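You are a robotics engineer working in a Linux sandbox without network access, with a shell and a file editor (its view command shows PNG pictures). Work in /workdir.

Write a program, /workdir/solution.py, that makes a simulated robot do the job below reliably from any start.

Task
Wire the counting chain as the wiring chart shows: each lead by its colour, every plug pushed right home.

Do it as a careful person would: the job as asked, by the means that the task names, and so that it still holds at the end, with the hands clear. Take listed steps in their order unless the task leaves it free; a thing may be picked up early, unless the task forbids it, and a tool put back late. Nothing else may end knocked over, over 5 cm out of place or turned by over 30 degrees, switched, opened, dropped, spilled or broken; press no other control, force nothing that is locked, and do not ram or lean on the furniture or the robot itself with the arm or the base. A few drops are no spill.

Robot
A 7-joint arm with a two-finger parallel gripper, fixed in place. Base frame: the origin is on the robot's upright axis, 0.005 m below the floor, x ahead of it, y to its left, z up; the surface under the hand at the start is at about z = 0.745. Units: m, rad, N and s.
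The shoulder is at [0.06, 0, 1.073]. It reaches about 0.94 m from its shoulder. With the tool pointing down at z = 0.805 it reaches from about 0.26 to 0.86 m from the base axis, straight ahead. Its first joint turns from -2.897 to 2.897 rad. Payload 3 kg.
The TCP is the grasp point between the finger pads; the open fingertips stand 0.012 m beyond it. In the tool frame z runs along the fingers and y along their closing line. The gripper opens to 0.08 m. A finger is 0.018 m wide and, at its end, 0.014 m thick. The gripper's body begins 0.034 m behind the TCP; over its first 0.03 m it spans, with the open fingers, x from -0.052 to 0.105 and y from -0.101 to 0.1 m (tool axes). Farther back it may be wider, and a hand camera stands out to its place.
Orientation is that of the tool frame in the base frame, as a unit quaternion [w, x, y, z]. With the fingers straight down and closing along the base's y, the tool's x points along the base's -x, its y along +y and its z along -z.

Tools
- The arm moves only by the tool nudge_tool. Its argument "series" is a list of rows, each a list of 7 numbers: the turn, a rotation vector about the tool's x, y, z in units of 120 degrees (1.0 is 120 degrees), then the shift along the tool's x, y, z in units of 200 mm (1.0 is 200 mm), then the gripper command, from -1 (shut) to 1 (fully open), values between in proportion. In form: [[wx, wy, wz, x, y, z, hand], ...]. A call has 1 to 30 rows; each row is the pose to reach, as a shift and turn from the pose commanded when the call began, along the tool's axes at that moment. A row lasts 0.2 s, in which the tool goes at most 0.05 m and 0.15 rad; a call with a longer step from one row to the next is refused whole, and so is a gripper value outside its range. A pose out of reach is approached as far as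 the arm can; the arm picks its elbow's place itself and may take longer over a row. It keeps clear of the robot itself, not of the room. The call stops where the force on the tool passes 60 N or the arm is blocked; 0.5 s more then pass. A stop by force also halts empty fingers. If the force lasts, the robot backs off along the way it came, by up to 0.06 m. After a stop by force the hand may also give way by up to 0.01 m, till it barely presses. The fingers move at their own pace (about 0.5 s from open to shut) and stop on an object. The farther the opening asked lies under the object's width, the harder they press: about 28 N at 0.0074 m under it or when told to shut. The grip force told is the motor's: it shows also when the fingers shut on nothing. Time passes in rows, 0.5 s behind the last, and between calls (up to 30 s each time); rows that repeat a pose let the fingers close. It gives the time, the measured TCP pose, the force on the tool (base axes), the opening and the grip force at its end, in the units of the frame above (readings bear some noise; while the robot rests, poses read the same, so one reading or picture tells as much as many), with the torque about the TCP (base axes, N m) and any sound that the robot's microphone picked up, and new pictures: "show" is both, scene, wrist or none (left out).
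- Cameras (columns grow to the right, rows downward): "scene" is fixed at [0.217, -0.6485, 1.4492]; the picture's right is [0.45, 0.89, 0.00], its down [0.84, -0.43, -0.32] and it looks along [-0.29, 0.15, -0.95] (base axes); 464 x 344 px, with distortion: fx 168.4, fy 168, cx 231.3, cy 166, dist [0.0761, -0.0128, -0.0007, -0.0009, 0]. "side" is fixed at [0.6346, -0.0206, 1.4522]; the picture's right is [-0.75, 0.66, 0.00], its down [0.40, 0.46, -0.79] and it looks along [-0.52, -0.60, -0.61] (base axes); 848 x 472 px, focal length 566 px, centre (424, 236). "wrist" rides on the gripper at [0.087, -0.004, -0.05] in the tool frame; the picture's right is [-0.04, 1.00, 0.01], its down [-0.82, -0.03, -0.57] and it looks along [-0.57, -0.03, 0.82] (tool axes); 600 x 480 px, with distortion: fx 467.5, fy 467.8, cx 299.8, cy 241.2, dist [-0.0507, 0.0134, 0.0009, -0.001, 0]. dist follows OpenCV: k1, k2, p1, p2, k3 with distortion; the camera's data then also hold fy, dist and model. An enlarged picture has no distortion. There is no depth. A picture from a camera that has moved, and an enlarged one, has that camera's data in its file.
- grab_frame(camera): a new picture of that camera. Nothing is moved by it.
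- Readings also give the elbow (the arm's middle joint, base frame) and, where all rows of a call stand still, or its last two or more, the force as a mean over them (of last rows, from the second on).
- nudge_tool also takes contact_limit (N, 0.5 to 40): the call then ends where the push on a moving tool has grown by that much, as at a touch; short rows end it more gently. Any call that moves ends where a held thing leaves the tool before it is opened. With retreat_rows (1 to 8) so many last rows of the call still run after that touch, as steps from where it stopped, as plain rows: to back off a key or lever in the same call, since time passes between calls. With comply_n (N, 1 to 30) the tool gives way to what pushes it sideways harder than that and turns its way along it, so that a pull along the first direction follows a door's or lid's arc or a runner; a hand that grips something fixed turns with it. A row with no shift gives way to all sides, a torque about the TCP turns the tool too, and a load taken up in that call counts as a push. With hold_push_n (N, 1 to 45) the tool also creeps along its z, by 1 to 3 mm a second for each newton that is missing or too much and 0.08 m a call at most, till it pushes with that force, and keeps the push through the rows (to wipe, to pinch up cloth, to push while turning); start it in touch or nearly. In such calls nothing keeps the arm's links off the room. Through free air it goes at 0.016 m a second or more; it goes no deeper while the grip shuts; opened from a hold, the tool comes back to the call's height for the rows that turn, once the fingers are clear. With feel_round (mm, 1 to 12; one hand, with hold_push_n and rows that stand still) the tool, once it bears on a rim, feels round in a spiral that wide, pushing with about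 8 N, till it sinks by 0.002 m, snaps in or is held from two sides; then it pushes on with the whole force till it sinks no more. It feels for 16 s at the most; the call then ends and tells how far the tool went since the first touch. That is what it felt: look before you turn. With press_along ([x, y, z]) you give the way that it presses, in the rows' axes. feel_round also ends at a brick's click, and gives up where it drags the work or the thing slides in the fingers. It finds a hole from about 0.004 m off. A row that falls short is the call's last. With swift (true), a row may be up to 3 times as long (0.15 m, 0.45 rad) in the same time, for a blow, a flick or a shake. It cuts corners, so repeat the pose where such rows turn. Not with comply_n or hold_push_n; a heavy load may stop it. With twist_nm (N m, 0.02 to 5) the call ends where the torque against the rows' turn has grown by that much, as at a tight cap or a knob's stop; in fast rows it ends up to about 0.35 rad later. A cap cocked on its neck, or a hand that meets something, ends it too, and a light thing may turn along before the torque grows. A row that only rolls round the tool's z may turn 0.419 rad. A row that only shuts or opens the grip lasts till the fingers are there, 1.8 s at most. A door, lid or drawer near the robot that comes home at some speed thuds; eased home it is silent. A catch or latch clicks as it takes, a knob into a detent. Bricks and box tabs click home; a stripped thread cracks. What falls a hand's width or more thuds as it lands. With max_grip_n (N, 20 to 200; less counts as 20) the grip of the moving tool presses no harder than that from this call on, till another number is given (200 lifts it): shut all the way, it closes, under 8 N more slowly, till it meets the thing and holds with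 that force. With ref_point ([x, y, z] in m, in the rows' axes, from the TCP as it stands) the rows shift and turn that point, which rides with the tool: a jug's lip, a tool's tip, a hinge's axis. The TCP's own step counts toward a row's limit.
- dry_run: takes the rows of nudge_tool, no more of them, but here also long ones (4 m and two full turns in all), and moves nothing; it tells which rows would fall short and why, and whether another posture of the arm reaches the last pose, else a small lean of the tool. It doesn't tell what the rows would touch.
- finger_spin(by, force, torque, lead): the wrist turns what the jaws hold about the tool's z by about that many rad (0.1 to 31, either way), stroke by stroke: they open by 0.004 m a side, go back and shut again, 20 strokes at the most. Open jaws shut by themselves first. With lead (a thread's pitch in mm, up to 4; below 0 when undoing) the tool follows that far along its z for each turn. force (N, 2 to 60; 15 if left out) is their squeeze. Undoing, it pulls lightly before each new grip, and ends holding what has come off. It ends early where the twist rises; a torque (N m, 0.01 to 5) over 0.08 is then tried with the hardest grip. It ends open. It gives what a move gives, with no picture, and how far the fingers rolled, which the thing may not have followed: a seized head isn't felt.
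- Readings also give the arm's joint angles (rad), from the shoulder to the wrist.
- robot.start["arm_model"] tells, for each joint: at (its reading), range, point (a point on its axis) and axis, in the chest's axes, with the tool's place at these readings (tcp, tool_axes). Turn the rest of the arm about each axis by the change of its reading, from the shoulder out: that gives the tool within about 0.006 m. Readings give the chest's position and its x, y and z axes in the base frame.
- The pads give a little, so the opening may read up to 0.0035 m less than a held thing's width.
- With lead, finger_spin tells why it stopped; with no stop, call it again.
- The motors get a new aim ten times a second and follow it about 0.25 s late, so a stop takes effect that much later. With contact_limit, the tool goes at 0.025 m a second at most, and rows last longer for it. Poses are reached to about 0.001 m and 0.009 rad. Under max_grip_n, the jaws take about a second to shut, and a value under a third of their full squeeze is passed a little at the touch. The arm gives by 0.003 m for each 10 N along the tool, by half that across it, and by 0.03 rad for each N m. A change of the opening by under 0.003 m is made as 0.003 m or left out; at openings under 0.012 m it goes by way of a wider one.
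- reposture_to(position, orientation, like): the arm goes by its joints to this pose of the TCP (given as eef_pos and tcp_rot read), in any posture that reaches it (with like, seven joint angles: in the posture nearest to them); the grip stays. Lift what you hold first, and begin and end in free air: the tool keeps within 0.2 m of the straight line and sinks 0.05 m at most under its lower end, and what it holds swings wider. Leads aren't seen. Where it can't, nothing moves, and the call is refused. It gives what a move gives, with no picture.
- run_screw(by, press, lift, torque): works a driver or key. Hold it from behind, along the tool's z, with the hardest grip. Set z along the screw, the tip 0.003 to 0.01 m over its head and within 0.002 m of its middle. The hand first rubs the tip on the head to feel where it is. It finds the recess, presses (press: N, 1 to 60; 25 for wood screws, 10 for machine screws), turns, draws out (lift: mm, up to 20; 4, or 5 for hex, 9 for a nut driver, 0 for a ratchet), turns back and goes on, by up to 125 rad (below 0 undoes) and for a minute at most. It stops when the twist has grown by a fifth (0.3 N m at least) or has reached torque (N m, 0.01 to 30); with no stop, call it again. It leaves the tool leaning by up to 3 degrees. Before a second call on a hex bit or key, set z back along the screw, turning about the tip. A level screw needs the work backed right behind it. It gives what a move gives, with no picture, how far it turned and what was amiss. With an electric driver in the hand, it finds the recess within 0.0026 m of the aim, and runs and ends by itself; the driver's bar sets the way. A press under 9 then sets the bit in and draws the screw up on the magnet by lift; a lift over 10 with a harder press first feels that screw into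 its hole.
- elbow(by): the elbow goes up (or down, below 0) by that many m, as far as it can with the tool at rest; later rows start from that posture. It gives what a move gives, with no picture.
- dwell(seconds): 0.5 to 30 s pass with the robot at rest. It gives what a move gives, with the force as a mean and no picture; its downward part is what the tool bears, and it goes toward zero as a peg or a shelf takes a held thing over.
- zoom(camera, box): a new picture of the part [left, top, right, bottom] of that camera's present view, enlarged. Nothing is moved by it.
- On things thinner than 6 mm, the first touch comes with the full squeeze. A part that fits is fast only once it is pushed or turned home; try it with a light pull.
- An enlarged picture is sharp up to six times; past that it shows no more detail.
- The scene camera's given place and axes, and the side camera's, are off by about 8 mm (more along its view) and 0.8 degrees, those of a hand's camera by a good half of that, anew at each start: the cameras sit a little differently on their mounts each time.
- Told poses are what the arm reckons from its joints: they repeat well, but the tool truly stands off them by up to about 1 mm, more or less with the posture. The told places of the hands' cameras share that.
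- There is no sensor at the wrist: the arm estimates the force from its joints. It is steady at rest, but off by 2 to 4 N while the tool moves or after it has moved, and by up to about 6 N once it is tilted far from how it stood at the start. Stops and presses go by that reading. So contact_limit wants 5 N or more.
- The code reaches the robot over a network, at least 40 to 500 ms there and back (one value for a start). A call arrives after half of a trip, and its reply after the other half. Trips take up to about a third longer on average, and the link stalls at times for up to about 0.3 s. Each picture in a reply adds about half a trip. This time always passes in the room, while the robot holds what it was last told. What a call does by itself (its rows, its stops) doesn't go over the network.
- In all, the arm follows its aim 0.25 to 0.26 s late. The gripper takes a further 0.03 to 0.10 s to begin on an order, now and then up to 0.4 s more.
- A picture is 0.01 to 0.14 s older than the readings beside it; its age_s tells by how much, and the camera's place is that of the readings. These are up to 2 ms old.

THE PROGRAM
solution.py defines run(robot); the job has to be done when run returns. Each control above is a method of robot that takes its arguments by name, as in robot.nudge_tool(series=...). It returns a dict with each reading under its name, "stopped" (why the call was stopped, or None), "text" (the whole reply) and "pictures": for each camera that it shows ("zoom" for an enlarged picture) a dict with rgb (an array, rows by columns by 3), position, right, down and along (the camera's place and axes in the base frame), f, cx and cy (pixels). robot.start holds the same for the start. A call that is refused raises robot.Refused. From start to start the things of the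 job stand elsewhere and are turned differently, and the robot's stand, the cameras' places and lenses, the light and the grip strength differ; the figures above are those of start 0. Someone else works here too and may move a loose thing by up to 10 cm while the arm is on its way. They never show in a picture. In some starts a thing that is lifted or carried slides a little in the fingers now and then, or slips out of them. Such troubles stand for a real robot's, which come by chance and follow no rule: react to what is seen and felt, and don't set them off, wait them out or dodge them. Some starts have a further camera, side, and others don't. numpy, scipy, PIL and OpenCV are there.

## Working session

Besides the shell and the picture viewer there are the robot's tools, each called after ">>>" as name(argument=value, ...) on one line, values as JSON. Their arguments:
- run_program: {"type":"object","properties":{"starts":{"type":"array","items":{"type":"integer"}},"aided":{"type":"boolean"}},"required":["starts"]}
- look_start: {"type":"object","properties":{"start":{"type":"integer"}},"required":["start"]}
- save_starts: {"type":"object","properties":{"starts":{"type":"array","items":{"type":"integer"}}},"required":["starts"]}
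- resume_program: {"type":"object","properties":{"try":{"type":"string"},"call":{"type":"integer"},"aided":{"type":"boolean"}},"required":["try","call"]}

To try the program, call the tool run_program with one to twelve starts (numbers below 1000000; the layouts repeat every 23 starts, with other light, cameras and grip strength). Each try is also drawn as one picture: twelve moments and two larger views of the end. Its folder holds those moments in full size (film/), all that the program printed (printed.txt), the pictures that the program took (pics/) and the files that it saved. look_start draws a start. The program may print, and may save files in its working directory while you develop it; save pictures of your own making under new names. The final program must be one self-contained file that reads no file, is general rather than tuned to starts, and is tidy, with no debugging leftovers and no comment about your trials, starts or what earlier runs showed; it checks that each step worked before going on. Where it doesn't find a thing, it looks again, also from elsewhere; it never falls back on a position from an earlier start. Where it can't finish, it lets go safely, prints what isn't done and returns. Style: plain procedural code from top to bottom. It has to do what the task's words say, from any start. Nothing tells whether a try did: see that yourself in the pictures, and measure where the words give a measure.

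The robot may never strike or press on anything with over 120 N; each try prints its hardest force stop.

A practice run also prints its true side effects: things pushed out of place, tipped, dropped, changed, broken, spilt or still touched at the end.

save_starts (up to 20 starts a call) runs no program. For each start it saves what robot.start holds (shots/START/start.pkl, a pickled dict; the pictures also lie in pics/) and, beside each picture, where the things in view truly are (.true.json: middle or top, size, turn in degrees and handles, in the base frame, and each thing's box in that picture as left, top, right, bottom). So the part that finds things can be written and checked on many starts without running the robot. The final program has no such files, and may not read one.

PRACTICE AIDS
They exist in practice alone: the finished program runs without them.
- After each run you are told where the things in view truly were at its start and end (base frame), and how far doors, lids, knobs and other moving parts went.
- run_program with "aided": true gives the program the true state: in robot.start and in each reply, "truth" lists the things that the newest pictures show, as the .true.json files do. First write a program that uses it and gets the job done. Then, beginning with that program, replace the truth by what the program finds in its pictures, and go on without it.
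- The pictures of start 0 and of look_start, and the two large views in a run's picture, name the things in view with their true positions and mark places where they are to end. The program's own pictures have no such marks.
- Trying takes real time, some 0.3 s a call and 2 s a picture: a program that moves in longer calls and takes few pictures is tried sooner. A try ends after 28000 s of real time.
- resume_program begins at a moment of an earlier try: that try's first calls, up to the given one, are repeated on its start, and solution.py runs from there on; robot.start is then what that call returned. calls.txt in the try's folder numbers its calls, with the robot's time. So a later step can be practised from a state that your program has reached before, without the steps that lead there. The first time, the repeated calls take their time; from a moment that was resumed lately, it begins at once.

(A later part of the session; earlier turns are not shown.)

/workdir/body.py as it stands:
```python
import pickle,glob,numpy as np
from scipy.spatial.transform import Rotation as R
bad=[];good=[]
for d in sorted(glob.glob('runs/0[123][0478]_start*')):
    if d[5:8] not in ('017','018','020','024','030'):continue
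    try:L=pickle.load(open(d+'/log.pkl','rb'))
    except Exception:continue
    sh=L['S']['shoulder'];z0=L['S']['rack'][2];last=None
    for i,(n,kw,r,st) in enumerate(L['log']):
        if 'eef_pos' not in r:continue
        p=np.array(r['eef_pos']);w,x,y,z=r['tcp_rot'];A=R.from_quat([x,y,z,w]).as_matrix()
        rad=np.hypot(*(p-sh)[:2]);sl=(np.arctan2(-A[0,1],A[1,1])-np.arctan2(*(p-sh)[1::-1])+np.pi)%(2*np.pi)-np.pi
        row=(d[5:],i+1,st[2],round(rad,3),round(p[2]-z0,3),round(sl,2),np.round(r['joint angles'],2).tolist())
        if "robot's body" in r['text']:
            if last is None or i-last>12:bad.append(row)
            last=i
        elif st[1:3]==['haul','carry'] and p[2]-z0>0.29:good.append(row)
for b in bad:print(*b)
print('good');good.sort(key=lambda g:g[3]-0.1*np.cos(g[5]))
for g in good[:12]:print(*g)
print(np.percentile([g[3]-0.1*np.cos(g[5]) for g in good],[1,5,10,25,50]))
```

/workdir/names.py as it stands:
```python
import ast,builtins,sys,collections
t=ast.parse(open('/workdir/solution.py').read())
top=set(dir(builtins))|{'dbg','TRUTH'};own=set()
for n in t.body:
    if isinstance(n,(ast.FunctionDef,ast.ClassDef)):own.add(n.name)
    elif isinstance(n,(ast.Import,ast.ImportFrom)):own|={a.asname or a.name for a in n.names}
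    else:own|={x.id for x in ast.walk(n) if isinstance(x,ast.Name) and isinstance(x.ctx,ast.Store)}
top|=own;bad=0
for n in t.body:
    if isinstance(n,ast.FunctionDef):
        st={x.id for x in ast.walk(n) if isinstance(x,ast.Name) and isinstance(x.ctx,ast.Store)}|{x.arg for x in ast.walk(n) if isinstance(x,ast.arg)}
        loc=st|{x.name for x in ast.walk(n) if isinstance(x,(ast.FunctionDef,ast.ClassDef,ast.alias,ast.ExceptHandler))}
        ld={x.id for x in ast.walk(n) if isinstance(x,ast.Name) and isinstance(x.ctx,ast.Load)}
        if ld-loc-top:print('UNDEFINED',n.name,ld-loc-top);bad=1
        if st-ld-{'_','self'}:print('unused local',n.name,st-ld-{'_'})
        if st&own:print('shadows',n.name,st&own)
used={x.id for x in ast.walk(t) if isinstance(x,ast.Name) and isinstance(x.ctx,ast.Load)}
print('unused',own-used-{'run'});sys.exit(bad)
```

>>> run_program(starts=[4013,4014,4015,4016,4017,4018,4019,4020,4021,4022,4023])

```text
start 4013: the program ran to its end; ended at 1213 s after 602 calls; force stops 0; side effects: none; picture: runs/034_start4013/film.png
truly, at the start (base frame, m): red lead middle [0.727, -0.052, 0.751]; red plug middle [0.769, 0.161, 0.756], turned 129.0 degrees; red plug middle [0.777, -0.239, 0.756], turned -52.0 degrees; yellow lead middle [0.755, 0.035, 0.754]; yellow plug middle [0.786, 0.232, 0.756], turned -34.0 degrees; yellow plug middle [0.654, -0.162, 0.756], turned 163.0 degrees; blue lead middle [0.569, -0.027, 0.751]; blue plug middle [0.649, 0.172, 0.756], turned 128.0 degrees; blue plug middle [0.579, -0.243, 0.756], turned -141.0 degrees; green lead middle [0.725, 0.202, 0.754]; green plug middle [0.709, 0.409, 0.756], turned -145.0 degrees; green plug middle [0.791, 0.007, 0.756], turned 7.0 degrees
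truly, at the end (base frame, m): red lead middle [0.705, 0.289, 0.77]; red plug middle [0.818, 0.254, 0.793], turned -93.0 degrees; red plug middle [0.821, 0.35, 0.793], turned 151.0 degrees; yellow lead middle [0.705, 0.079, 0.768]; yellow plug middle [0.816, 0.187, 0.794], turned -92.0 degrees; yellow plug middle [0.807, -0.037, 0.793], turned -156.0 degrees; blue lead middle [0.701, 0.0, 0.771]; blue plug middle [0.805, -0.102, 0.793], turned 23.0 degrees; blue plug middle [0.813, 0.108, 0.793], turned 133.0 degrees; green lead middle [0.705, -0.079, 0.766]; green plug middle [0.81, 0.042, 0.794], turned 71.0 degrees; green plug middle [0.801, -0.199, 0.794], turned 79.0 degrees

start 4014: the program ran to its end; ended at 909 s after 500 calls; force stops 0; side effects: none; picture: runs/034_start4014/film.png
truly, at the start (base frame, m): red lead middle [0.659, 0.096, 0.734]; red plug middle [0.628, 0.308, 0.738], turned 158.0 degrees; red plug middle [0.616, -0.122, 0.738], turned -179.0 degrees; yellow lead middle [0.704, 0.252, 0.734]; yellow plug middle [0.633, 0.462, 0.738], turned -175.0 degrees; yellow plug middle [0.764, 0.037, 0.738], turned -171.0 degrees; blue lead middle [0.533, 0.042, 0.735]; blue plug middle [0.541, 0.262, 0.738], turned 143.0 degrees; blue plug middle [0.532, -0.177, 0.738], turned -147.0 degrees; green lead middle [0.539, 0.118, 0.735]; green plug middle [0.579, 0.337, 0.738], turned -81.0 degrees; green plug middle [0.536, -0.101, 0.738], turned 141.0 degrees
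truly, at the end (base frame, m): red lead middle [0.669, 0.333, 0.752]; red plug middle [0.789, 0.39, 0.776], turned 50.0 degrees; red plug middle [0.786, 0.293, 0.776], turned 143.0 degrees; yellow lead middle [0.673, 0.113, 0.751]; yellow plug middle [0.776, 0.003, 0.776], turned 46.0 degrees; yellow plug middle [0.784, 0.227, 0.776], turned 89.0 degrees; blue lead middle [0.668, 0.045, 0.75]; blue plug middle [0.781, 0.148, 0.776], turned -35.0 degrees; blue plug middle [0.774, -0.063, 0.776], turned 180.0 degrees; green lead middle [0.67, -0.035, 0.753]; green plug middle [0.771, -0.16, 0.776], turned 79.0 degrees; green plug middle [0.779, 0.082, 0.776], turned 157.0 degrees

start 4015: the program ran to its end; ended at 975 s after 446 calls; force stops 0; side effects: none; picture: runs/034_start4015/film.png
truly, at the start (base frame, m): red lead middle [0.643, 0.305, 0.738]; red plug middle [0.571, 0.51, 0.741], turned 37.0 degrees; red plug middle [0.733, 0.114, 0.741], turned 10.0 degrees; yellow lead middle [0.656, 0.239, 0.737]; yellow plug middle [0.665, 0.464, 0.741], turned -8.0 degrees; yellow plug middle [0.647, 0.014, 0.741], turned -32.0 degrees; blue lead middle [0.425, 0.244, 0.737]; blue plug middle [0.49, 0.436, 0.741], turned -34.0 degrees; blue plug middle [0.499, 0.049, 0.741], turned -2.0 degrees; green lead middle [0.552, 0.283, 0.737]; green plug middle [0.635, 0.488, 0.741], turned -128.0 degrees; green plug middle [0.517, 0.061, 0.741], turned 150.0 degrees
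truly, at the end (base frame, m): red lead middle [0.624, 0.426, 0.754]; red plug middle [0.735, 0.407, 0.779], turned -18.0 degrees; red plug middle [0.735, 0.504, 0.779], turned -179.0 degrees; yellow lead middle [0.631, 0.224, 0.751]; yellow plug middle [0.737, 0.117, 0.779], turned -12.0 degrees; yellow plug middle [0.736, 0.341, 0.779], turned -108.0 degrees; blue lead middle [0.628, 0.148, 0.754]; blue plug middle [0.736, 0.262, 0.779], turned 13.0 degrees; blue plug middle [0.737, 0.051, 0.779], turned -175.0 degrees; green lead middle [0.633, 0.072, 0.755]; green plug middle [0.738, -0.046, 0.779], turned -20.0 degrees; green plug middle [0.736, 0.196, 0.779], turned 102.0 degrees

start 4016: the program ran to its end; ended at 981 s after 520 calls; force stops 0; side effects: none; picture: runs/034_start4016/film.png
truly, at the start (base frame, m): red lead middle [0.655, 0.156, 0.742]; red plug middle [0.697, 0.371, 0.745], turned -176.0 degrees; red plug middle [0.573, -0.052, 0.745], turned 2.0 degrees; yellow lead middle [0.592, 0.232, 0.74]; yellow plug middle [0.594, 0.432, 0.745], turned -48.0 degrees; yellow plug middle [0.706, 0.05, 0.745], turned -136.0 degrees; blue lead middle [0.369, 0.123, 0.741]; blue plug middle [0.422, 0.326, 0.745], turned -33.0 degrees; blue plug middle [0.451, -0.061, 0.745], turned -113.0 degrees; green lead middle [0.507, 0.218, 0.74]; green plug middle [0.474, 0.436, 0.745], turned -162.0 degrees; green plug middle [0.545, 0.002, 0.745], turned -149.0 degrees; sample vial middle [0.536, -0.507, 0.982], turned -91.0 degrees
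truly, at the end (base frame, m): red lead middle [0.605, 0.444, 0.758]; red plug middle [0.72, 0.509, 0.783], turned 67.0 degrees; red plug middle [0.723, 0.412, 0.783], turned 118.0 degrees; yellow lead middle [0.625, 0.223, 0.755]; yellow plug middle [0.73, 0.122, 0.782], turned 28.0 degrees; yellow plug middle [0.723, 0.346, 0.783], turned -12.0 degrees; blue lead middle [0.619, 0.164, 0.759]; blue plug middle [0.726, 0.267, 0.782], turned -11.0 degrees; blue plug middle [0.732, 0.056, 0.783], turned 41.0 degrees; green lead middle [0.628, 0.071, 0.758]; green plug middle [0.728, 0.201, 0.782], turned -88.0 degrees; green plug middle [0.734, -0.041, 0.783], turned 167.0 degrees

start 4017: the program ran to its end; ended at 876 s after 412 calls; force stops 0; side effects: none; picture: runs/034_start4017/film.png
truly, at the start (base frame, m): red lead middle [0.546, 0.137, 0.736]; red plug middle [0.538, 0.334, 0.738], turned -55.0 degrees; red plug middle [0.591, -0.064, 0.738], turned -31.0 degrees; yellow lead middle [0.659, 0.185, 0.734]; yellow plug middle [0.647, 0.39, 0.738], turned -36.0 degrees; yellow plug middle [0.739, -0.021, 0.738], turned -165.0 degrees; blue lead middle [0.498, 0.286, 0.734]; blue plug middle [0.439, 0.502, 0.738], turned -161.0 degrees; blue plug middle [0.557, 0.069, 0.738], turned -74.0 degrees; green lead middle [0.516, 0.107, 0.735]; green plug middle [0.551, 0.291, 0.738], turned -70.0 degrees; green plug middle [0.508, -0.113, 0.738], turned 178.0 degrees
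truly, at the end (base frame, m): red lead middle [0.617, 0.381, 0.75]; red plug middle [0.724, 0.374, 0.776], turned -80.0 degrees; red plug middle [0.72, 0.471, 0.776], turned 96.0 degrees; yellow lead middle [0.626, 0.184, 0.751]; yellow plug middle [0.736, 0.084, 0.776], turned 34.0 degrees; yellow plug middle [0.727, 0.308, 0.776], turned 99.0 degrees; blue lead middle [0.625, 0.114, 0.75]; blue plug middle [0.73, 0.229, 0.775], turned 10.0 degrees; blue plug middle [0.739, 0.018, 0.775], turned 172.0 degrees; green lead middle [0.634, 0.035, 0.751]; green plug middle [0.743, -0.079, 0.776], turned -20.0 degrees; green plug middle [0.733, 0.163, 0.776], turned 122.0 degrees

start 4018: the program ran to its end; ended at 1296 s after 665 calls; force stops 0; side effects: none; picture: runs/034_start4018/film.png
truly, at the start (base frame, m): red lead middle [0.079, -0.575, 0.746]; red plug middle [0.294, -0.543, 0.75], turned -72.0 degrees; red plug middle [-0.143, -0.546, 0.75], turned 61.0 degrees; yellow lead middle [0.248, -0.673, 0.746]; yellow plug middle [0.461, -0.645, 0.75], turned -93.0 degrees; yellow plug middle [0.029, -0.678, 0.75], turned -95.0 degrees; blue lead middle [0.059, -0.475, 0.746]; blue plug middle [0.28, -0.503, 0.75], turned -138.0 degrees; blue plug middle [-0.147, -0.397, 0.75], turned -123.0 degrees; green lead middle [0.071, -0.633, 0.747]; green plug middle [0.287, -0.643, 0.75], turned -113.0 degrees; green plug middle [-0.148, -0.608, 0.75], turned 98.0 degrees
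truly, at the end (base frame, m): red lead middle [0.38, -0.613, 0.764]; red plug middle [0.43, -0.731, 0.788], turned 177.0 degrees; red plug middle [0.333, -0.728, 0.788], turned 145.0 degrees; yellow lead middle [0.145, -0.618, 0.763]; yellow plug middle [0.043, -0.72, 0.788], turned -162.0 degrees; yellow plug middle [0.267, -0.726, 0.788], turned 164.0 degrees; blue lead middle [0.081, -0.614, 0.764]; blue plug middle [0.188, -0.724, 0.788], turned -40.0 degrees; blue plug middle [-0.023, -0.718, 0.788], turned 141.0 degrees; green lead middle [-0.004, -0.616, 0.763]; green plug middle [-0.12, -0.715, 0.788], turned 5.0 degrees; green plug middle [0.122, -0.722, 0.788], turned 29.0 degrees

start 4019: the program ran to its end; ended at 1317 s after 608 calls; force stops 0; side effects: none; picture: runs/034_start4019/film.png
truly, at the start (base frame, m): red lead middle [0.068, -0.581, 0.748]; red plug middle [0.276, -0.541, 0.751], turned -69.0 degrees; red plug middle [-0.107, -0.707, 0.751], turned -49.0 degrees; yellow lead middle [0.155, -0.575, 0.748]; yellow plug middle [0.374, -0.579, 0.751], turned -172.0 degrees; yellow plug middle [-0.046, -0.628, 0.751], turned 117.0 degrees; blue lead middle [0.079, -0.523, 0.749]; blue plug middle [0.249, -0.485, 0.752], turned -111.0 degrees; blue plug middle [-0.117, -0.543, 0.751], turned 130.0 degrees; green lead middle [0.335, -0.569, 0.748]; green plug middle [0.545, -0.491, 0.751], turned 132.0 degrees; green plug middle [0.133, -0.665, 0.751], turned 129.0 degrees
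truly, at the end (base frame, m): red lead middle [0.426, -0.569, 0.764]; red plug middle [0.494, -0.678, 0.789], turned -44.0 degrees; red plug middle [0.397, -0.688, 0.789], turned -171.0 degrees; yellow lead middle [0.203, -0.604, 0.764]; yellow plug middle [0.331, -0.695, 0.789], turned -27.0 degrees; yellow plug middle [0.109, -0.718, 0.789], turned 40.0 degrees; blue lead middle [0.141, -0.606, 0.763]; blue plug middle [0.043, -0.724, 0.789], turned -39.0 degrees; blue plug middle [0.253, -0.703, 0.789], turned 162.0 degrees; green lead middle [0.061, -0.619, 0.767]; green plug middle [0.187, -0.709, 0.789], turned -14.0 degrees; green plug middle [-0.054, -0.734, 0.789], turned 67.0 degrees

start 4020: the program ran to its end; ended at 904 s after 481 calls; force stops 0; side effects: none; picture: runs/034_start4020/film.png
truly, at the start (base frame, m): red lead middle [0.241, -0.651, 0.752]; red plug middle [0.45, -0.658, 0.756], turned 134.0 degrees; red plug middle [0.022, -0.633, 0.756], turned 137.0 degrees; yellow lead middle [0.144, -0.553, 0.752]; yellow plug middle [0.345, -0.615, 0.756], turned -144.0 degrees; yellow plug middle [-0.069, -0.582, 0.756], turned -90.0 degrees; blue lead middle [0.086, -0.442, 0.752]; blue plug middle [0.311, -0.462, 0.756], turned 80.0 degrees; blue plug middle [-0.133, -0.411, 0.756], turned -132.0 degrees; green lead middle [0.131, -0.484, 0.752]; green plug middle [0.351, -0.514, 0.756], turned 89.0 degrees; green plug middle [-0.083, -0.49, 0.756], turned 119.0 degrees
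truly, at the end (base frame, m): red lead middle [0.401, -0.577, 0.769]; red plug middle [0.449, -0.695, 0.794], turned -6.0 degrees; red plug middle [0.352, -0.693, 0.794], turned -1.0 degrees; yellow lead middle [0.162, -0.587, 0.768]; yellow plug middle [0.286, -0.692, 0.794], turned -98.0 degrees; yellow plug middle [0.062, -0.689, 0.794], turned 24.0 degrees; blue lead middle [0.095, -0.582, 0.77]; blue plug middle [0.207, -0.691, 0.794], turned -153.0 degrees; blue plug middle [-0.004, -0.688, 0.794], turned -47.0 degrees; green lead middle [0.018, -0.585, 0.768]; green plug middle [-0.101, -0.687, 0.794], turned -139.0 degrees; green plug middle [0.141, -0.69, 0.793], turned 68.0 degrees

start 4021: the program ran to its end; ended at 899 s after 413 calls; force stops 0; side effects: none; picture: runs/034_start4021/film.png
truly, at the start (base frame, m): red lead middle [0.29, -0.666, 0.753]; red plug middle [0.509, -0.642, 0.757], turned 103.0 degrees; red plug middle [0.069, -0.669, 0.757], turned -103.0 degrees; yellow lead middle [0.121, -0.618, 0.753]; yellow plug middle [0.337, -0.57, 0.757], turned 99.0 degrees; yellow plug middle [-0.093, -0.59, 0.757], turned -128.0 degrees; blue lead middle [0.198, -0.413, 0.753]; blue plug middle [0.415, -0.464, 0.757], turned 73.0 degrees; blue plug middle [-0.02, -0.359, 0.757], turned -33.0 degrees; green lead middle [0.129, -0.531, 0.753]; green plug middle [0.332, -0.515, 0.757], turned 144.0 degrees; green plug middle [-0.051, -0.416, 0.757], turned -141.0 degrees; sample vial middle [-0.569, -0.445, 0.994], turned 107.0 degrees
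truly, at the end (base frame, m): red lead middle [0.401, -0.616, 0.77]; red plug middle [0.357, -0.73, 0.795], turned -33.0 degrees; red plug middle [0.454, -0.737, 0.795], turned 79.0 degrees; yellow lead middle [0.18, -0.612, 0.768]; yellow plug middle [0.291, -0.726, 0.795], turned -79.0 degrees; yellow plug middle [0.068, -0.71, 0.795], turned 168.0 degrees; blue lead middle [0.108, -0.603, 0.771]; blue plug middle [0.212, -0.72, 0.794], turned -89.0 degrees; blue plug middle [0.002, -0.706, 0.795], turned 172.0 degrees; green lead middle [0.035, -0.605, 0.769]; green plug middle [0.146, -0.716, 0.795], turned -123.0 degrees; green plug middle [-0.095, -0.699, 0.795], turned 125.0 degrees

start 4022: the program ran to its end; ended at 1066 s after 492 calls; force stops 0; side effects: none; picture: runs/034_start4022/film.png
truly, at the start (base frame, m): red lead middle [0.615, 0.129, 0.737]; red plug middle [0.587, 0.351, 0.741], turned 15.0 degrees; red plug middle [0.633, -0.096, 0.741], turned -160.0 degrees; yellow lead middle [0.707, 0.2, 0.737]; yellow plug middle [0.628, 0.411, 0.741], turned 18.0 degrees; yellow plug middle [0.787, -0.01, 0.741], turned -54.0 degrees; blue lead middle [0.486, 0.093, 0.737]; blue plug middle [0.535, 0.307, 0.741], turned -63.0 degrees; blue plug middle [0.538, -0.111, 0.741], turned -154.0 degrees; green lead middle [0.743, 0.231, 0.738]; green plug middle [0.689, 0.434, 0.741], turned -96.0 degrees; green plug middle [0.682, 0.023, 0.741], turned -53.0 degrees; sample vial middle [0.654, -0.549, 0.978], turned -133.0 degrees
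truly, at the end (base frame, m): red lead middle [0.626, 0.419, 0.754]; red plug middle [0.737, 0.491, 0.779], turned 22.0 degrees; red plug middle [0.748, 0.395, 0.778], turned 176.0 degrees; yellow lead middle [0.663, 0.201, 0.753]; yellow plug middle [0.755, 0.329, 0.779], turned 12.0 degrees; yellow plug middle [0.781, 0.107, 0.779], turned -89.0 degrees; blue lead middle [0.667, 0.132, 0.755]; blue plug middle [0.788, 0.041, 0.779], turned 29.0 degrees; blue plug middle [0.764, 0.251, 0.779], turned 169.0 degrees; green lead middle [0.684, 0.053, 0.754]; green plug middle [0.799, -0.055, 0.779], turned -55.0 degrees; green plug middle [0.772, 0.185, 0.779], turned -173.0 degrees

start 4023: the program ran to its end; ended at 1091 s after 514 calls; force stops 0; side effects: none; picture: runs/034_start4023/film.png
truly, at the start (base frame, m): red lead middle [0.678, -0.084, 0.745]; red plug middle [0.774, 0.113, 0.748], turned -162.0 degrees; red plug middle [0.653, -0.291, 0.748], turned -163.0 degrees; yellow lead middle [0.733, 0.116, 0.744]; yellow plug middle [0.75, 0.336, 0.748], turned -27.0 degrees; yellow plug middle [0.764, -0.1, 0.748], turned -171.0 degrees; blue lead middle [0.423, 0.158, 0.744]; blue plug middle [0.527, 0.334, 0.748], turned -73.0 degrees; blue plug middle [0.433, -0.059, 0.748], turned 179.0 degrees; green lead middle [0.635, -0.031, 0.744]; green plug middle [0.605, 0.15, 0.748], turned -126.0 degrees; green plug middle [0.569, -0.235, 0.748], turned -170.0 degrees
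truly, at the end (base frame, m): red lead middle [0.683, 0.293, 0.76]; red plug middle [0.797, 0.243, 0.786], turned 1.0 degrees; red plug middle [0.802, 0.34, 0.786], turned 168.0 degrees; yellow lead middle [0.682, 0.061, 0.764]; yellow plug middle [0.783, -0.046, 0.786], turned 37.0 degrees; yellow plug middle [0.794, 0.177, 0.786], turned 121.0 degrees; blue lead middle [0.674, -0.007, 0.762]; blue plug middle [0.79, 0.099, 0.786], turned -40.0 degrees; blue plug middle [0.779, -0.112, 0.786], turned 178.0 degrees; green lead middle [0.677, -0.083, 0.762]; green plug middle [0.774, -0.209, 0.786], turned 86.0 degrees; green plug middle [0.786, 0.033, 0.786], turned 157.0 degrees
```

```bash
cd /workdir && cat > /tmp/chk2.py <<'E'
import numpy as np
D={
4013:"0.818 0.254 0.821 0.35 0.816 0.187 0.807 -0.037 0.805 -0.102 0.813 0.108 0.81 0.042 0.801 -0.199",
4014:"0.789 0.39 0.786 0.293 0.776 0.003 0.784 0.227 0.781 0.148 0.774 -0.063 0.771 -0.16 0.779 0.082",
4015:"0.735 0.407 0.735 0.504 0.737 0.117 0.736 0.341 0.736 0.262 0.737 0.051 0.738 -0.046 0.736 0.196",
4016:"0.72 0.509 0.723 0.412 0.73 0.122 0.723 0.346 0.726 0.267 0.732 0.056 0.728 0.201 0.734 -0.041",
4017:"0.724 0.374 0.72 0.471 0.736 0.084 0.727 0.308 0.73 0.229 0.739 0.018 0.743 -0.079 0.733 0.163",
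4018:"0.43 -0.731 0.333 -0.728 0.043 -0.72 0.267 -0.726 0.188 -0.724 -0.023 -0.718 -0.12 -0.715 0.122 -0.722",
4019:"0.494 -0.678 0.397 -0.688 0.331 -0.695 0.109 -0.718 0.043 -0.724 0.253 -0.703 0.187 -0.709 -0.054 -0.734",
4020:"0.449 -0.695 0.352 -0.693 0.286 -0.692 0.062 -0.689 0.207 -0.691 -0.004 -0.688 -0.101 -0.687 0.141 -0.69",
4021:"0.357 -0.73 0.454 -0.737 0.291 -0.726 0.068 -0.71 0.212 -0.72 0.002 -0.706 0.146 -0.716 -0.095 -0.699",
4022:"0.737 0.491 0.748 0.395 0.755 0.329 0.781 0.107 0.788 0.041 0.764 0.251 0.799 -0.055 0.772 0.185",
4023:"0.797 0.243 0.802 0.34 0.783 -0.046 0.794 0.177 0.79 0.099 0.779 -0.112 0.774 -0.209 0.786 0.033"}
for k,s in D.items():
    P=np.array(s.split(),float).reshape(8,2); c=P.mean(0)
    u,n=np.linalg.svd(P-c)[2]
    if (P[0]-c)@u>0:u=-u
    a=(P-c)@u;o=np.argsort(a)
    print(k,''.join('rryybbgg'[i] for i in o),'off line mm %.1f'%(abs((P-c)@n).max()*1e3),np.round(np.diff(a[o])*1e3))
E
python3 /tmp/chk2.py; wc -c runs/034_start40*/printed.txt | tail -12; md5sum solution.py runs/034_start4023/solution.py runs/033_start4001/solution.py
```

```text
4013 rrybgybg off line mm 0.5 [96. 67. 79. 66. 79. 65. 97.]
4014 rrybgybg off line mm 0.3 [97. 66. 79. 66. 79. 66. 97.]
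4015 rrybgybg off line mm 0.4 [97. 66. 79. 66. 79. 66. 97.]
4016 rrybgybg off line mm 1.1 [97. 66. 79. 66. 79. 66. 97.]
4017 rrybgybg off line mm 0.2 [97. 66. 79. 66. 79. 66. 97.]
4018 rrybgybg off line mm 0.2 [97. 66. 79. 66. 79. 66. 97.]
4019 rrybgybg off line mm 0.5 [98. 66. 78. 66. 79. 66. 98.]
4020 rrybgybg off line mm 0.4 [97. 66. 79. 66. 79. 66. 97.]
4021 rrybgybg off line mm 0.3 [97. 66. 79. 66. 78. 66. 97.]
4022 rrybgybg off line mm 0.4 [97. 66. 79. 66. 79. 66. 97.]
4023 rrybgybg off line mm 0.5 [97. 66. 78. 66. 79. 66. 97.]
0 runs/034_start4013/printed.txt
0 runs/034_start4014/printed.txt
0 runs/034_start4015/printed.txt
0 runs/034_start4016/printed.txt
0 runs/034_start4017/printed.txt
0 runs/034_start4018/printed.txt
0 runs/034_start4019/printed.txt
0 runs/034_start4020/printed.txt
0 runs/034_start4021/printed.txt
0 runs/034_start4022/printed.txt
0 runs/034_start4023/printed.txt
0 total
1c1ffe4da8a2c59c8d4bb86d9e3b7f7b  solution.py
1c1ffe4da8a2c59c8d4bb86d9e3b7f7b  runs/034_start4023/solution.py
1c1ffe4da8a2c59c8d4bb86d9e3b7f7b  runs/033_start4001/solution.py
```

View /workdir/runs/034_start4018/film.png

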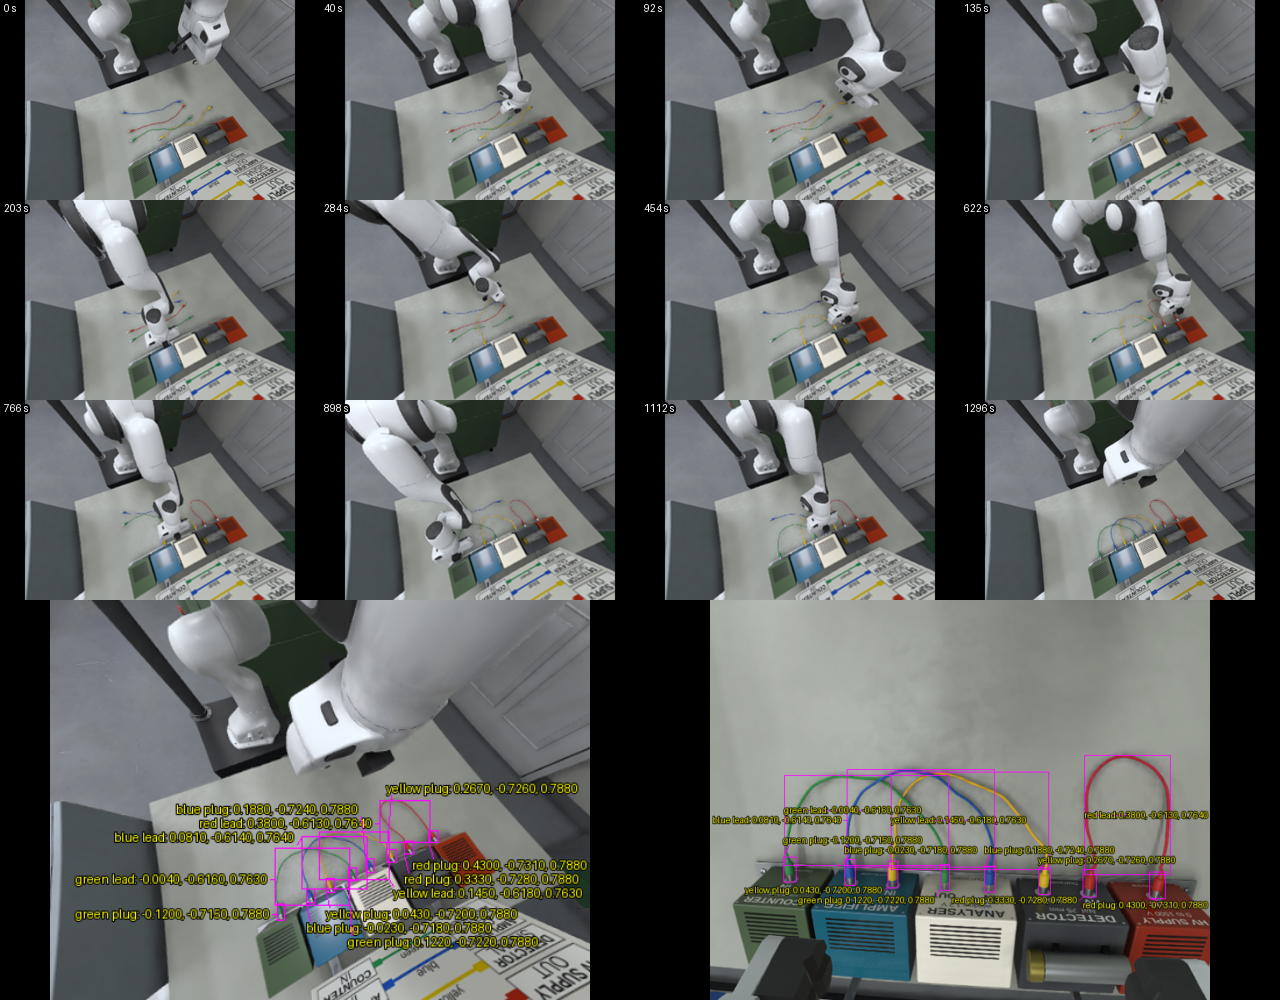

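```bash
cd /workdir && cp solution.py /tmp/final_1c1f.py && cp solution.py final_1c1f.bak && ls runs/034_start4016/pics | grep png | tail -30 && tail -40 runs/034_start4016/calls.txt && cat mkres.py && cat build.sh && ls src && wc -l src/*
```

```text
188_wrist.png
244_wrist.png
247_wrist.png
250_wrist.png
254_wrist.png
283_wrist.png
286_wrist.png
289_wrist.png
295_wrist.png
374_wrist.png
377_wrist.png
380_wrist.png
385_wrist.png
415_wrist.png
418_wrist.png
420_wrist.png
424_wrist.png
517_wrist.png
520_wrist.png
522_wrist.png
528_wrist.png
556_wrist.png
558_wrist.png
560_wrist.png
562_wrist.png
564_wrist.png
566_wrist.png
569_wrist.png
571_wrist.png
573_wrist.png
438 918.9 s nudge_tool
439 920.6 s nudge_tool
440 921.8 s nudge_tool
441 926.1 s nudge_tool
442 932.0 s nudge_tool
443 933.9 s reposture_to
444 938.7 s nudge_tool
445 940.0 s nudge_tool
446 941.3 s nudge_tool
447 942.6 s nudge_tool
448 944.0 s nudge_tool
449 945.3 s nudge_tool
450 946.6 s nudge_tool
451 948.0 s nudge_tool
452 949.3 s nudge_tool
453 950.6 s nudge_tool
454 952.0 s nudge_tool
455 953.8 s nudge_tool
456 955.7 s nudge_tool
457 956.6 s nudge_tool
458 961.6 s nudge_tool
459 963.3 s reposture_to
460 965.7 s reposture_to
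461 965.9 s grab_frame
462 967.3 s reposture_to
463 967.6 s grab_frame
464 969.1 s reposture_to
465 969.3 s grab_frame
466 971.0 s reposture_to
467 971.2 s grab_frame
468 972.5 s reposture_to
469 972.7 s grab_frame
470 974.0 s reposture_to
471 974.3 s grab_frame
472 975.7 s reposture_to
473 975.9 s grab_frame
474 977.3 s reposture_to
475 977.6 s grab_frame
476 980.6 s reposture_to
477 980.8 s grab_frame
import pickle,sys,glob,numpy as np
# mkres.py body.py run:call ...
cases=[]
for a in sys.argv[2:]:
    d,c=a.split(':');L=pickle.load(open(f'runs/{d}/log.pkl','rb'));r=L['log'][int(c)-1][2]
    cases.append((list(r['eef_pos']),np.array(L['S']['rack']).tolist(),np.array(L['S']['mount']).tolist()))
src=''.join(open(f).read() for f in sorted(glob.glob('src/*.py')))
h=f'''

CASES={cases!r}
def run(robot):
    if 'wrist' not in (robot.start.get('pictures') or {{}}): robot.start['pictures']=robot.grab_frame(camera='wrist')['pictures']
    begin(robot)
    _,rack,mount=min(CASES,key=lambda c:np.linalg.norm(S['tcp']-c[0]))
    S['rack'],S['mount']=np.array(rack),np.array(mount)
'''+open(sys.argv[1]).read()
open('solution.py','w').write(src+h+open('devwrap.py').read())
#!/bin/bash
# dev build keeps dbg lines and the logging wrapper; "final" strips both
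cd /workdir
if [ "$1" = final ]; then cat src/*.py | grep -v '^ *dbg(' > solution.py; else cat src/*.py devwrap.py > solution.py; fi
python3 -m py_compile solution.py && wc -l solution.py
python3 names.py
00_head.py
10_arm.py
20_move.py
30_cam.py
40_rack.py
50_leads.py
60_plan.py
65_look.py
70_act.py
85_begin.py
90_run.py
   58 src/00_head.py
   96 src/10_arm.py
  106 src/20_move.py
   70 src/30_cam.py
  145 src/40_rack.py
  172 src/50_leads.py
  273 src/60_plan.py
   75 src/65_look.py
  400 src/70_act.py
   20 src/85_begin.py
   38 src/90_run.py
 1453 total
```

```bash
cd /workdir && cat src/00_head.py && cat src/7*.py
```

```text
"""Wire the counting chain: plug each coloured lead into the two sockets that the chart names."""
import functools

import cv2
import numpy as np
from scipy import ndimage, sparse
from scipy.optimize import least_squares
from scipy.sparse.csgraph import dijkstra
from scipy.spatial.transform import Rotation

UP = np.array([0.0, 0.0, 1.0])
TABLE_GUESS = 0.745
JOINT_MARGIN = 0.15

# The rack of instruments. Its frame: u along the row, v out of the fronts, w up from the table.
BOXES = [(-0.329, -0.221), (-0.212, -0.078), (-0.067, 0.067), (0.078, 0.212), (0.221, 0.329)]
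BOX_TOP = 0.114
SOCKETS = ["HV SUPPLY OUT", "DETECTOR HV", "DETECTOR SIGNAL", "ANALYSER IN",
           "ANALYSER OUT", "AMPLIFIER IN", "AMPLIFIER OUT", "COUNTER IN"]
SOCKET_U = np.array([-0.275, -0.178, -0.112, -0.033, 0.033, 0.112, 0.178, 0.275])
SOCKET_HEIGHT = 0.045
TABLE_END = 0.57  # the hand keeps within this of the rack's middle

# The wiring chart, as each lead's pair of sockets; and each lead's hue in degrees.
CHART = {"red": (0, 1), "yellow": (2, 5), "blue": (3, 6), "green": (4, 7)}
HUES = {"red": 0.0, "yellow": 48.0, "blue": 222.0, "green": 138.0}

# A plug's place is the point of its axis where the coloured barrel meets the metal sleeve.
PLUG_RADIUS = 0.007
BARREL = 0.019  # from that place back to the barrel's shoulder
TAIL = 0.029  # ... back to where the cable begins
TIP = 0.022  # ... on to the pin's tip
SEATED = 0.0115  # ... on to the instrument's front, once it is home
CABLE = 0.39
PLAINLY_HOME = 0.0015  # a plug that is seen less than this short of its seat is home
NEARLY_HOME = 0.0035  # ... and up to this it may be, within the camera's error

# Leaning the hand by TILT keeps its camera off the table and its front off the instruments.
TILT = np.radians(30)
GRIP_BACK = 0.016
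SLID_THROUGH = 0.023  # fingers that push a plug come this near an instrument only by sliding along the barrel
BEHIND_PLUG = 0.058  # this far from an instrument, the fingers shut on the cable of a plug in it
PAST_PLUG = 0.039  # ... and they can push on to here only if there is no plug
PLUG_OPENING = 0.023
SAFE_HEIGHT = 0.16
CARRY_HEIGHT = 0.075
HOIST_HEIGHT = 0.48  # a lead that is held by one plug hangs clear of the table
HANGS_BEHIND = 0.052  # ... this far behind the fingers
GIVE = 0.00035  # the arm gives by about so many metres to each newton
TAUT = 9.0  # a pull of so many newtons means that a lead is caught
MOST_STEPS = 32

# The table map has one cell per millimetre.
MAP_U, MAP_V = np.meshgrid(np.arange(-0.62, 0.62, 0.001), np.arange(0.0, 0.56, 0.001))

S = {}  # what is known about the robot and the bench


# ---------------------------------------------------------------- handling

def hover(point, axes):
    return travel(at_height(point, SAFE_HEIGHT), axes, descent=SAFE_HEIGHT - 0.01)


def rise():
    """Lift the empty hand clear and open it wide; where a lead clings to it, slacken that lead and try again."""
    for _ in range(6):
        start = S["tcp"]
        if to_bench(start)[2] > SAFE_HEIGHT - 0.005 and np.linalg.norm(S["force"]) < TAUT:
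            return
        if haul(at_height(start, 0.085)):
            S["opening"] = 0.08
            if haul(at_height(start, SAFE_HEIGHT + 0.03)):
                return
        dbg('NOTE caught', S["pull"])
        line(start, step=0.012, contact_limit=20)
        eased = start + 0.025 * unit(direction(S["pull"]))
        if hand_room(eased, S["axes"], S["opening"]) > 0.003:
            line(eased, step=0.005, contact_limit=TAUT)


def touch_down(point, tilt):
    """Lower the fingertips onto the table and ease them off it again; how much too high they came to rest."""
    floor = touch_height(tilt)
    if line(at_height(point, floor + 0.018), step=0.02):
        line(at_height(point, floor - 0.0025), step=0.0012, hold=2, contact_limit=9)
    height = to_bench(S["tcp"])[2]
    dbg('touch', float(height - floor))
    line(at_height(point, height + 0.0005))
    return height - floor


def feel_table(bench):
    """Find the table's height by touch, at a bare spot, and fit the rack again with it."""
    space = np.minimum(free_space(sum(bench["masks"].values())), 0.06) - 0.06 * np.hypot(MAP_U, MAP_V - 0.12)
    space[(MAP_V < 0.09) | (MAP_V > 0.32) | (np.abs(MAP_U) > 0.34)] = -np.inf
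    row, column = np.unravel_index(space.argmax(), space.shape)
    spot, tilt = from_cells(column, row, 0), 0.2
    if hover(spot, tool_axes(S["rack"][3], tilt)):
        line(at_height(spot, touch_height(tilt) + 0.012), opening=PLUG_OPENING)
        line(at_height(spot, touch_height(tilt) - 0.008), step=0.001, contact_limit=7)
        if S["stopped"] and abs(to_bench(S["tcp"])[2] - touch_height(tilt)) < 0.006:
            dbg('table', float(to_bench(S["tcp"])[2] - touch_height(tilt)))
            fit_rack(S["rack_views"], S["rack"], S["tcp"][2] - touch_height(tilt), 0.0003)
        line(at_height(spot, SAFE_HEIGHT))


def empty_handed():
    return S["opening"] > 0 or S["width"] < 0.0005


def set_down():
    """Lower what the fingers hold to the table, as far as there is room, and let go."""
    for height in () if empty_handed() else (0.02, 0.045, CARRY_HEIGHT, 0.13):
        low = at_height(S["aim"][0], height)
        if hand_room(low, S["axes"], 0.03) > 0.003:
            if haul(low + 0.015 * UP):
                line(low, step=0.003, contact_limit=TAUT)
            break
    grip(S["width"] + 0.014)


def close_up(plan):
    """Where the spot that a draw takes hold of lies, seen from close by; None if it has gone."""
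    picture = look_down_at(plan["point"])
    if picture is None:
        return None
    if plan["on_barrel"]:
        seen = refine_plug(plan["plug"], [picture])
        return None if seen is None else plan["point"] + grip_point(seen) - grip_point(plan["plug"])
    rows, columns = np.nonzero(table_map([picture])[plan["plug"]["colour"]] > 0.6)
    seen = from_cells(columns, rows, 0.002)
    distance = np.linalg.norm(seen - plan["point"], axis=1)
    return seen[distance < distance.min() + 0.004].mean(0) if len(seen) and distance.min() < 0.012 else None


def draw_clear(plan):
    """Draw a plug to where the hand can get at it. A barrel is taken above the cables that lie beside it."""
    S["tried"].append(("draw", plan["point"]))
    point, tilt, axes = close_up(plan), plan["tilt"], tool_axes(plan["heading"], plan["tilt"])
    if point is None:
        dbg('NOTE gone')
        return
    shortfall = 0.004 - hand_room(at_height(point, touch_height(tilt)), axes, plan["opening"])
    point = point - max(0.0, shortfall) * unit(S["rack"][3])
    if not hover(point, axes):
        return
    line(at_height(point, CARRY_HEIGHT), opening=plan["opening"])
    if plan["on_barrel"]:
        haul(at_height(point, touch_height(tilt) + 0.0042))
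    else:
        touch_down(point, tilt)
    grip(0.0)
    dbg('NOTE w', round(S["width"] * 1000, 1))
    for part in (0, 1 / 3, 2 / 3, 1):
        if empty_handed() or not haul(*draw_pose(plan, part)):
            dbg('NOTE draw ended', part)
            break
    set_down()


def holding_plug():
    return 0.0115 < S["width"] < 0.0148


def pick_up(plug):
    """Take a plug off the table by its barrel. True if the fingers hold it."""
    above = look_down_at(plug["place"])
    seen = None if above is None else refine_plug(plug, [above])
    heading = None if seen is None else grasp_heading(seen, 0.0)
    if heading is None or not hover(grip_point(seen), tool_axes(heading, TILT)):
        dbg('NOTE no close-up', seen is None, heading)
        return False
    dbg('above', to_bench(seen["place"]), float(np.degrees(wrap(seen["heading"] - S["rack"][3]))))
    line(at_height(grip_point(seen), CARRY_HEIGHT), opening=PLUG_OPENING)
    seen = refine_plug(seen, [above, look()]) or seen
    dbg('hover', *([None] if seen is None else [to_bench(seen["place"]), float(np.degrees(wrap(seen["heading"] - S["rack"][3]))), float(np.degrees(seen["pitch"]))]))
    if to_bench(seen["place"])[2] > 0.013 or abs(seen["pitch"]) > 0.5:
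        dbg('NOTE raised')
        return False
    point = at_height(grip_point(seen), touch_height(TILT))
    leeway = 0.005 if repeats("plug", plug["place"]) > 1 else 0.0025
    if hand_room(point, S["aim"][1], PLUG_OPENING) < 0.002 or touch_down(point, TILT) > leeway:
        dbg('NOTE no touch')
        return False
    grip(0.0)
    if holding_plug():
        return True
    dbg('NOTE bad width', S["width"])
    grip(max(PLUG_OPENING, S["width"] + 0.006))
    return False


def hoisting_way(plug, under, turn):
    """Waypoints (u, v, w, turn from the rack) that peel a lead off the table, or out from under what lies on it."""
    covered = arch_depth(plug["cable"]) > 0
    for spots in under.values():
        covered[np.linalg.norm(plug["cable"][:, None] - spots, axis=2).argmin(0)] = True
    free = np.flatnonzero(np.r_[covered[:-1], True])[0]
    way = []
    for height, index, part in ((0.14, 8, 1.0), (0.3, 32, 0.6), (HOIST_HEIGHT, 62, 0.2)):
        u, v, _ = to_bench(plug["cable"][min(index, free)])
        way.append((np.clip(u, -0.38, 0.38), np.clip(v, 0.14, 0.32), height, part * turn))
    return way


def laying_way(course):
    """Waypoints (u, v, w, turn from the rack) that lay a hanging lead down along a course."""
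    way = []
    for height, index in ((HOIST_HEIGHT, 0), (0.44, 0), (0.40, 13), (0.30, 37)):
        outward = wrap(bearing(course[index]) - S["rack"][3])
        turn = np.clip(wrap(direction(course[index + 10] - course[index]) - S["rack"][3]), outward - 1.2, outward + 1.2)
        u, v, _ = to_bench(course[index] + HANGS_BEHIND * unit(S["rack"][3] + 0.85 * turn))
        way.append((u, v, height, turn))
    return way


def way_to_socket(plan):
    """Waypoints (u, v, w, turn from the rack) that bring the held plug in front of its socket."""
    u, v, _ = to_bench(S["tcp"])
    turn, goal = wrap(direction(S["axes"][:, 2]) - S["rack"][3]), SOCKET_U[plan["socket"]]
    if plan["course"] is None:
        between = [((2 * u + goal) / 3, max(0.14, v - 0.03), 0.13, 0.7 * turn)]
    else:
        between = hoisting_way(plan["plug"], plan["under"], turn) + laying_way(plan["course"])
    return [(u, v, 0.04, turn), (u, max(v, 0.14), 0.05, turn)] + between + [(goal, 0.11, 0.13, 0.0)]


def carry(way):
    """Carry the held plug through waypoints; how many it passes before it is lost or held back."""
    for count, (u, v, w, turn) in enumerate(way):
        if not haul(on_bench(u, v, w), tool_axes(S["rack"][3] + turn, TILT)) or not holding_plug():
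            return count
        if w > 0.1:
            ease_posture()
        dbg('way', count, TRUTH())
    return len(way)


def at_socket(socket, depth, aside=0.0, higher=0.0):
    """Where the TCP stands, `depth` from the instrument's front, when the held plug is in line with a socket."""
    return on_bench(SOCKET_U[socket] + S["felt_aside"] + aside, depth,
                    SOCKET_HEIGHT + touch_height(TILT) - PLUG_RADIUS + higher)


def off_socket(socket):
    """How far the TCP stands to the side of, in front of and above its line into a socket."""
    return to_bench(S["tcp"]) - to_bench(at_socket(socket, 0.0))


def bottom_out(socket, deepest):
    """A plug snaps a little short of home: push on until it goes no further under a firm push."""
    before = np.inf
    for _ in range(5):
        depth, push = off_socket(socket)[1], np.linalg.norm(S["force"] - S["unloaded"])
        if S["stopped"] or depth < deepest or push > (28 if before - depth < 0.0005 else 48):
            break
        line(S["aim"][0] + 0.0025 * unit(S["rack"][3]), step=0.006, hold=2)
        before = depth


def press(socket, push, lever=0.0, height=0.0, deepest=SLID_THROUGH):
    """Push the held plug with this force, giving way to the sides; up to `lever` newtons urge it into line.

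    True once it has snapped home."""
    facing = S["rack"][3]
    frame, steps = np.array([unit(facing), unit(facing - np.pi / 2), UP]), np.array([0.003, 0.002, 0.002])
    for count in range(10):
        aside, depth, higher = off_socket(socket)
        wanted = np.r_[push, np.clip([-aside / 0.0003, (height - higher) / 0.0001], -lever, lever)]
        lacking = wanted - frame @ (S["unloaded"] - S["force"])
        settled = count and np.abs(lacking).max() < 3.5
        if settled or S["snapped"] or S["stopped"] or depth < deepest or np.hypot(aside, higher) > 0.011:
            break
        line(S["aim"][0] + np.clip(GIVE * lacking, -steps, steps) @ frame, step=0.006, hold=2)
    if S["snapped"]:
        S["heard"].add(socket)
        bottom_out(socket, deepest)
    dbg('snap' if S["snapped"] else 'NOTE', push, lever, (1000 * off_socket(socket)).round(1))
    return S["snapped"]


def in_hole(socket):
    """Whether the held plug stands level with its pin in a socket: unpushed, it then won't move to either side."""
    centre, aside, moved = S["tcp"], unit(S["rack"][3] - np.pi / 2), 0.0
    if abs(off_socket(socket)[2]) > 0.004:
        return False
    for shift in (0.0, 0.003, -0.003, 0.0):
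        line(centre + shift * aside, step=0.004, hold=1)
        moved = max(moved, abs((S["tcp"] - centre) @ aside))
    dbg('NOTE wiggle', round(1000 * moved, 1))
    return moved < 0.0015


def work_in(socket):
    """Lever a plug that sticks in its socket level, rock it and push harder. True if it can be let go."""
    efforts = ((26,), (22, 16), (35,), (35, 6, 0.01), (35, 6, -0.01), (44,))
    return any(press(socket, *effort) for effort in efforts) or in_hole(socket)


def back_off():
    """Draw the held plug straight back from a socket."""
    u, _, w = to_bench(S["tcp"])
    line(S["tcp"], step=0.006)
    line(on_bench(u, GRIP_BACK + TIP + 0.012, w), step=0.003)


def insert(socket):
    """Feel for a socket with the held plug, which may point up or down, and push it in. True if it can be let go."""
    S["heard"].discard(socket)
    rim, depths = GRIP_BACK + TIP, {}
    untried = [(0, 0.0005), (0, -0.0035), (0, 0.0045), (0, -0.0075), (0.004, 0), (-0.004, 0)]
    while untried:
        offset = untried.pop(0)
        if not haul(at_socket(socket, rim + 0.005, *offset)) or not holding_plug():
            break
        S["unloaded"], S["snapped"] = S["force"], False
        if press(socket, 19):
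            return True
        reached = off_socket(socket)
        if reached[1] > rim - 0.003:
            rim, depths[offset] = max(rim, reached[1]), reached[1]
            deepest = min(depths, key=depths.get)
            if depths[deepest] < rim - 0.003:
                untried.insert(0, deepest)
        elif work_in(socket):
            return True
        elif np.linalg.norm(off_socket(socket) - reached) > 0.004:
            break  # the plug has shifted in the fingers
        else:
            rim, depths = reached[1], {}
        back_off()
    return False


def let_go():
    """Take the push off a plug that sits in its socket, and open the fingers."""
    line(S["tcp"], step=0.004)
    grip(PLUG_OPENING + 0.004)


def lead_of(socket):
    return next(colour for colour, sockets in CHART.items() if socket in sockets)


def lay_aside(socket):
    """Lay the held plug down on the table, some way off a socket that didn't take it, with its cable drawn out."""
    other = sum(CHART[lead_of(socket)]) - socket
    side = np.sign(SOCKET_U[socket] - SOCKET_U[other])
    u = SOCKET_U[other] + 0.2 * side if other in S["plugged"] else SOCKET_U[socket] + 0.1 * side
    carry([(SOCKET_U[socket], 0.11, 0.13, 0.0), (u, 0.23, 0.13, -side)])
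    set_down()


def straddle(socket):
    """Bring the open fingers down about the cable just behind a socket's plug. True if they get there."""
    position = at_socket(socket, BEHIND_PLUG, higher=-0.006)
    return (travel(at_height(position, SAFE_HEIGHT), tool_axes(S["rack"][3], TILT), descent=0.11)
            and line(position + 0.035 * UP, opening=PLUG_OPENING + 0.004) and haul(position))


def push_home(socket):
    """Shut the fingers behind a plug, where they can't slide past it, and rock and push it. True if it is there."""
    S["unloaded"], S["snapped"] = S["force"], False
    grip(0.0)
    efforts = ((30, 8, -0.002), (36, 8, 0.002), (36, 8, -0.009), (46, 8, -0.004))
    there = any(press(socket, *effort, deepest=PAST_PLUG) for effort in efforts) or off_socket(socket)[1] > PAST_PLUG
    dbg('NOTE shoulder', round(1000 * S["width"], 1), there)
    let_go()
    return there


def pull_out(socket):
    """Take a plug that won't go home out of its socket by the barrel, and lay it aside."""
    haul(at_socket(socket, BEHIND_PLUG))
    haul(at_socket(socket, GRIP_BACK + SEATED + 0.003))
    grip(0.0)
    back_off()
    dbg('NOTE pull out', holding_plug())
    if holding_plug():
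        S["plugged"].remove(socket)
        lay_aside(socket)
    else:
        let_go()


def leave_socket():
    haul(S["aim"][0] + 0.03 * UP - 0.01 * unit(S["rack"][3]))
    rise()


def seen_short(socket):
    """How far the plug in a socket is seen to stand short of home; None if no plug is seen there."""
    picture = look_down_at(on_bench(SOCKET_U[socket], 0.04, 0))
    home, facing = on_bench(SOCKET_U[socket], SEATED, SOCKET_HEIGHT), S["rack"][3]
    for short in (0.0, 0.005, 0.01) if picture else ():
        guess = {"colour": lead_of(socket), "place": home - short * unit(facing), "heading": facing, "pitch": 0.0}
        seen = refine_plug(guess, [picture])
        if seen is not None and abs(to_bench(seen["place"])[0] - SOCKET_U[socket]) < 0.006:
            dbg('NOTE', socket, (1000 * (to_bench(seen["place"]) - to_bench(home)))[:2].round(1))
            return to_bench(seen["place"])[1] - SEATED
    dbg('NOTE empty', socket)
    return None


def check_socket(socket, in_doubt=False):
    """Whether a socket has its plug, right home.

    A plug that wasn't both heard and seen to go home is pushed again; if it stays short, it is pulled out."""
    short = seen_short(socket)
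    if short is not None:
        S["plugged"].add(socket)
    for _ in range(2):
        plain = socket in S["heard"] and short is not None and short < PLAINLY_HOME and not in_doubt
        if plain or socket not in S["plugged"]:
            return plain
        missing = straddle(socket) and not push_home(socket)
        leave_socket()
        short, in_doubt = seen_short(socket), False
        if missing and short is None:
            S["plugged"].remove(socket)
    if short is None or short < (NEARLY_HOME if socket in S["heard"] else PLAINLY_HOME):
        return socket in S["plugged"]
    if straddle(socket):
        pull_out(socket)
    leave_socket()
    return False


def plug_in(plan):
    """Take one plug from the table to its socket; lay it down again if it doesn't go in."""
    socket = plan["socket"]
    S["tried"].append(("plug", plan["plug"]["place"]))
    if not pick_up(plan["plug"]):
        return
    way = way_to_socket(plan)
    passed = carry(way)
    if passed < len(way):
        dbg('NOTE not there', passed, S["width"])
        carry(way[:passed][::-1])
        set_down()
        return
    home = False
    if insert(socket):
        let_go()
        S["plugged"].add(socket)
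        aside, depth, _ = off_socket(socket)
        S["felt_aside"] += aside
        home = S["snapped"] and depth > SLID_THROUGH
    else:
        dbg('NOTE not in', S["width"])
        back_off()
        lay_aside(socket)
    leave_socket()
    if not home:
        check_socket(socket, in_doubt=True)
```

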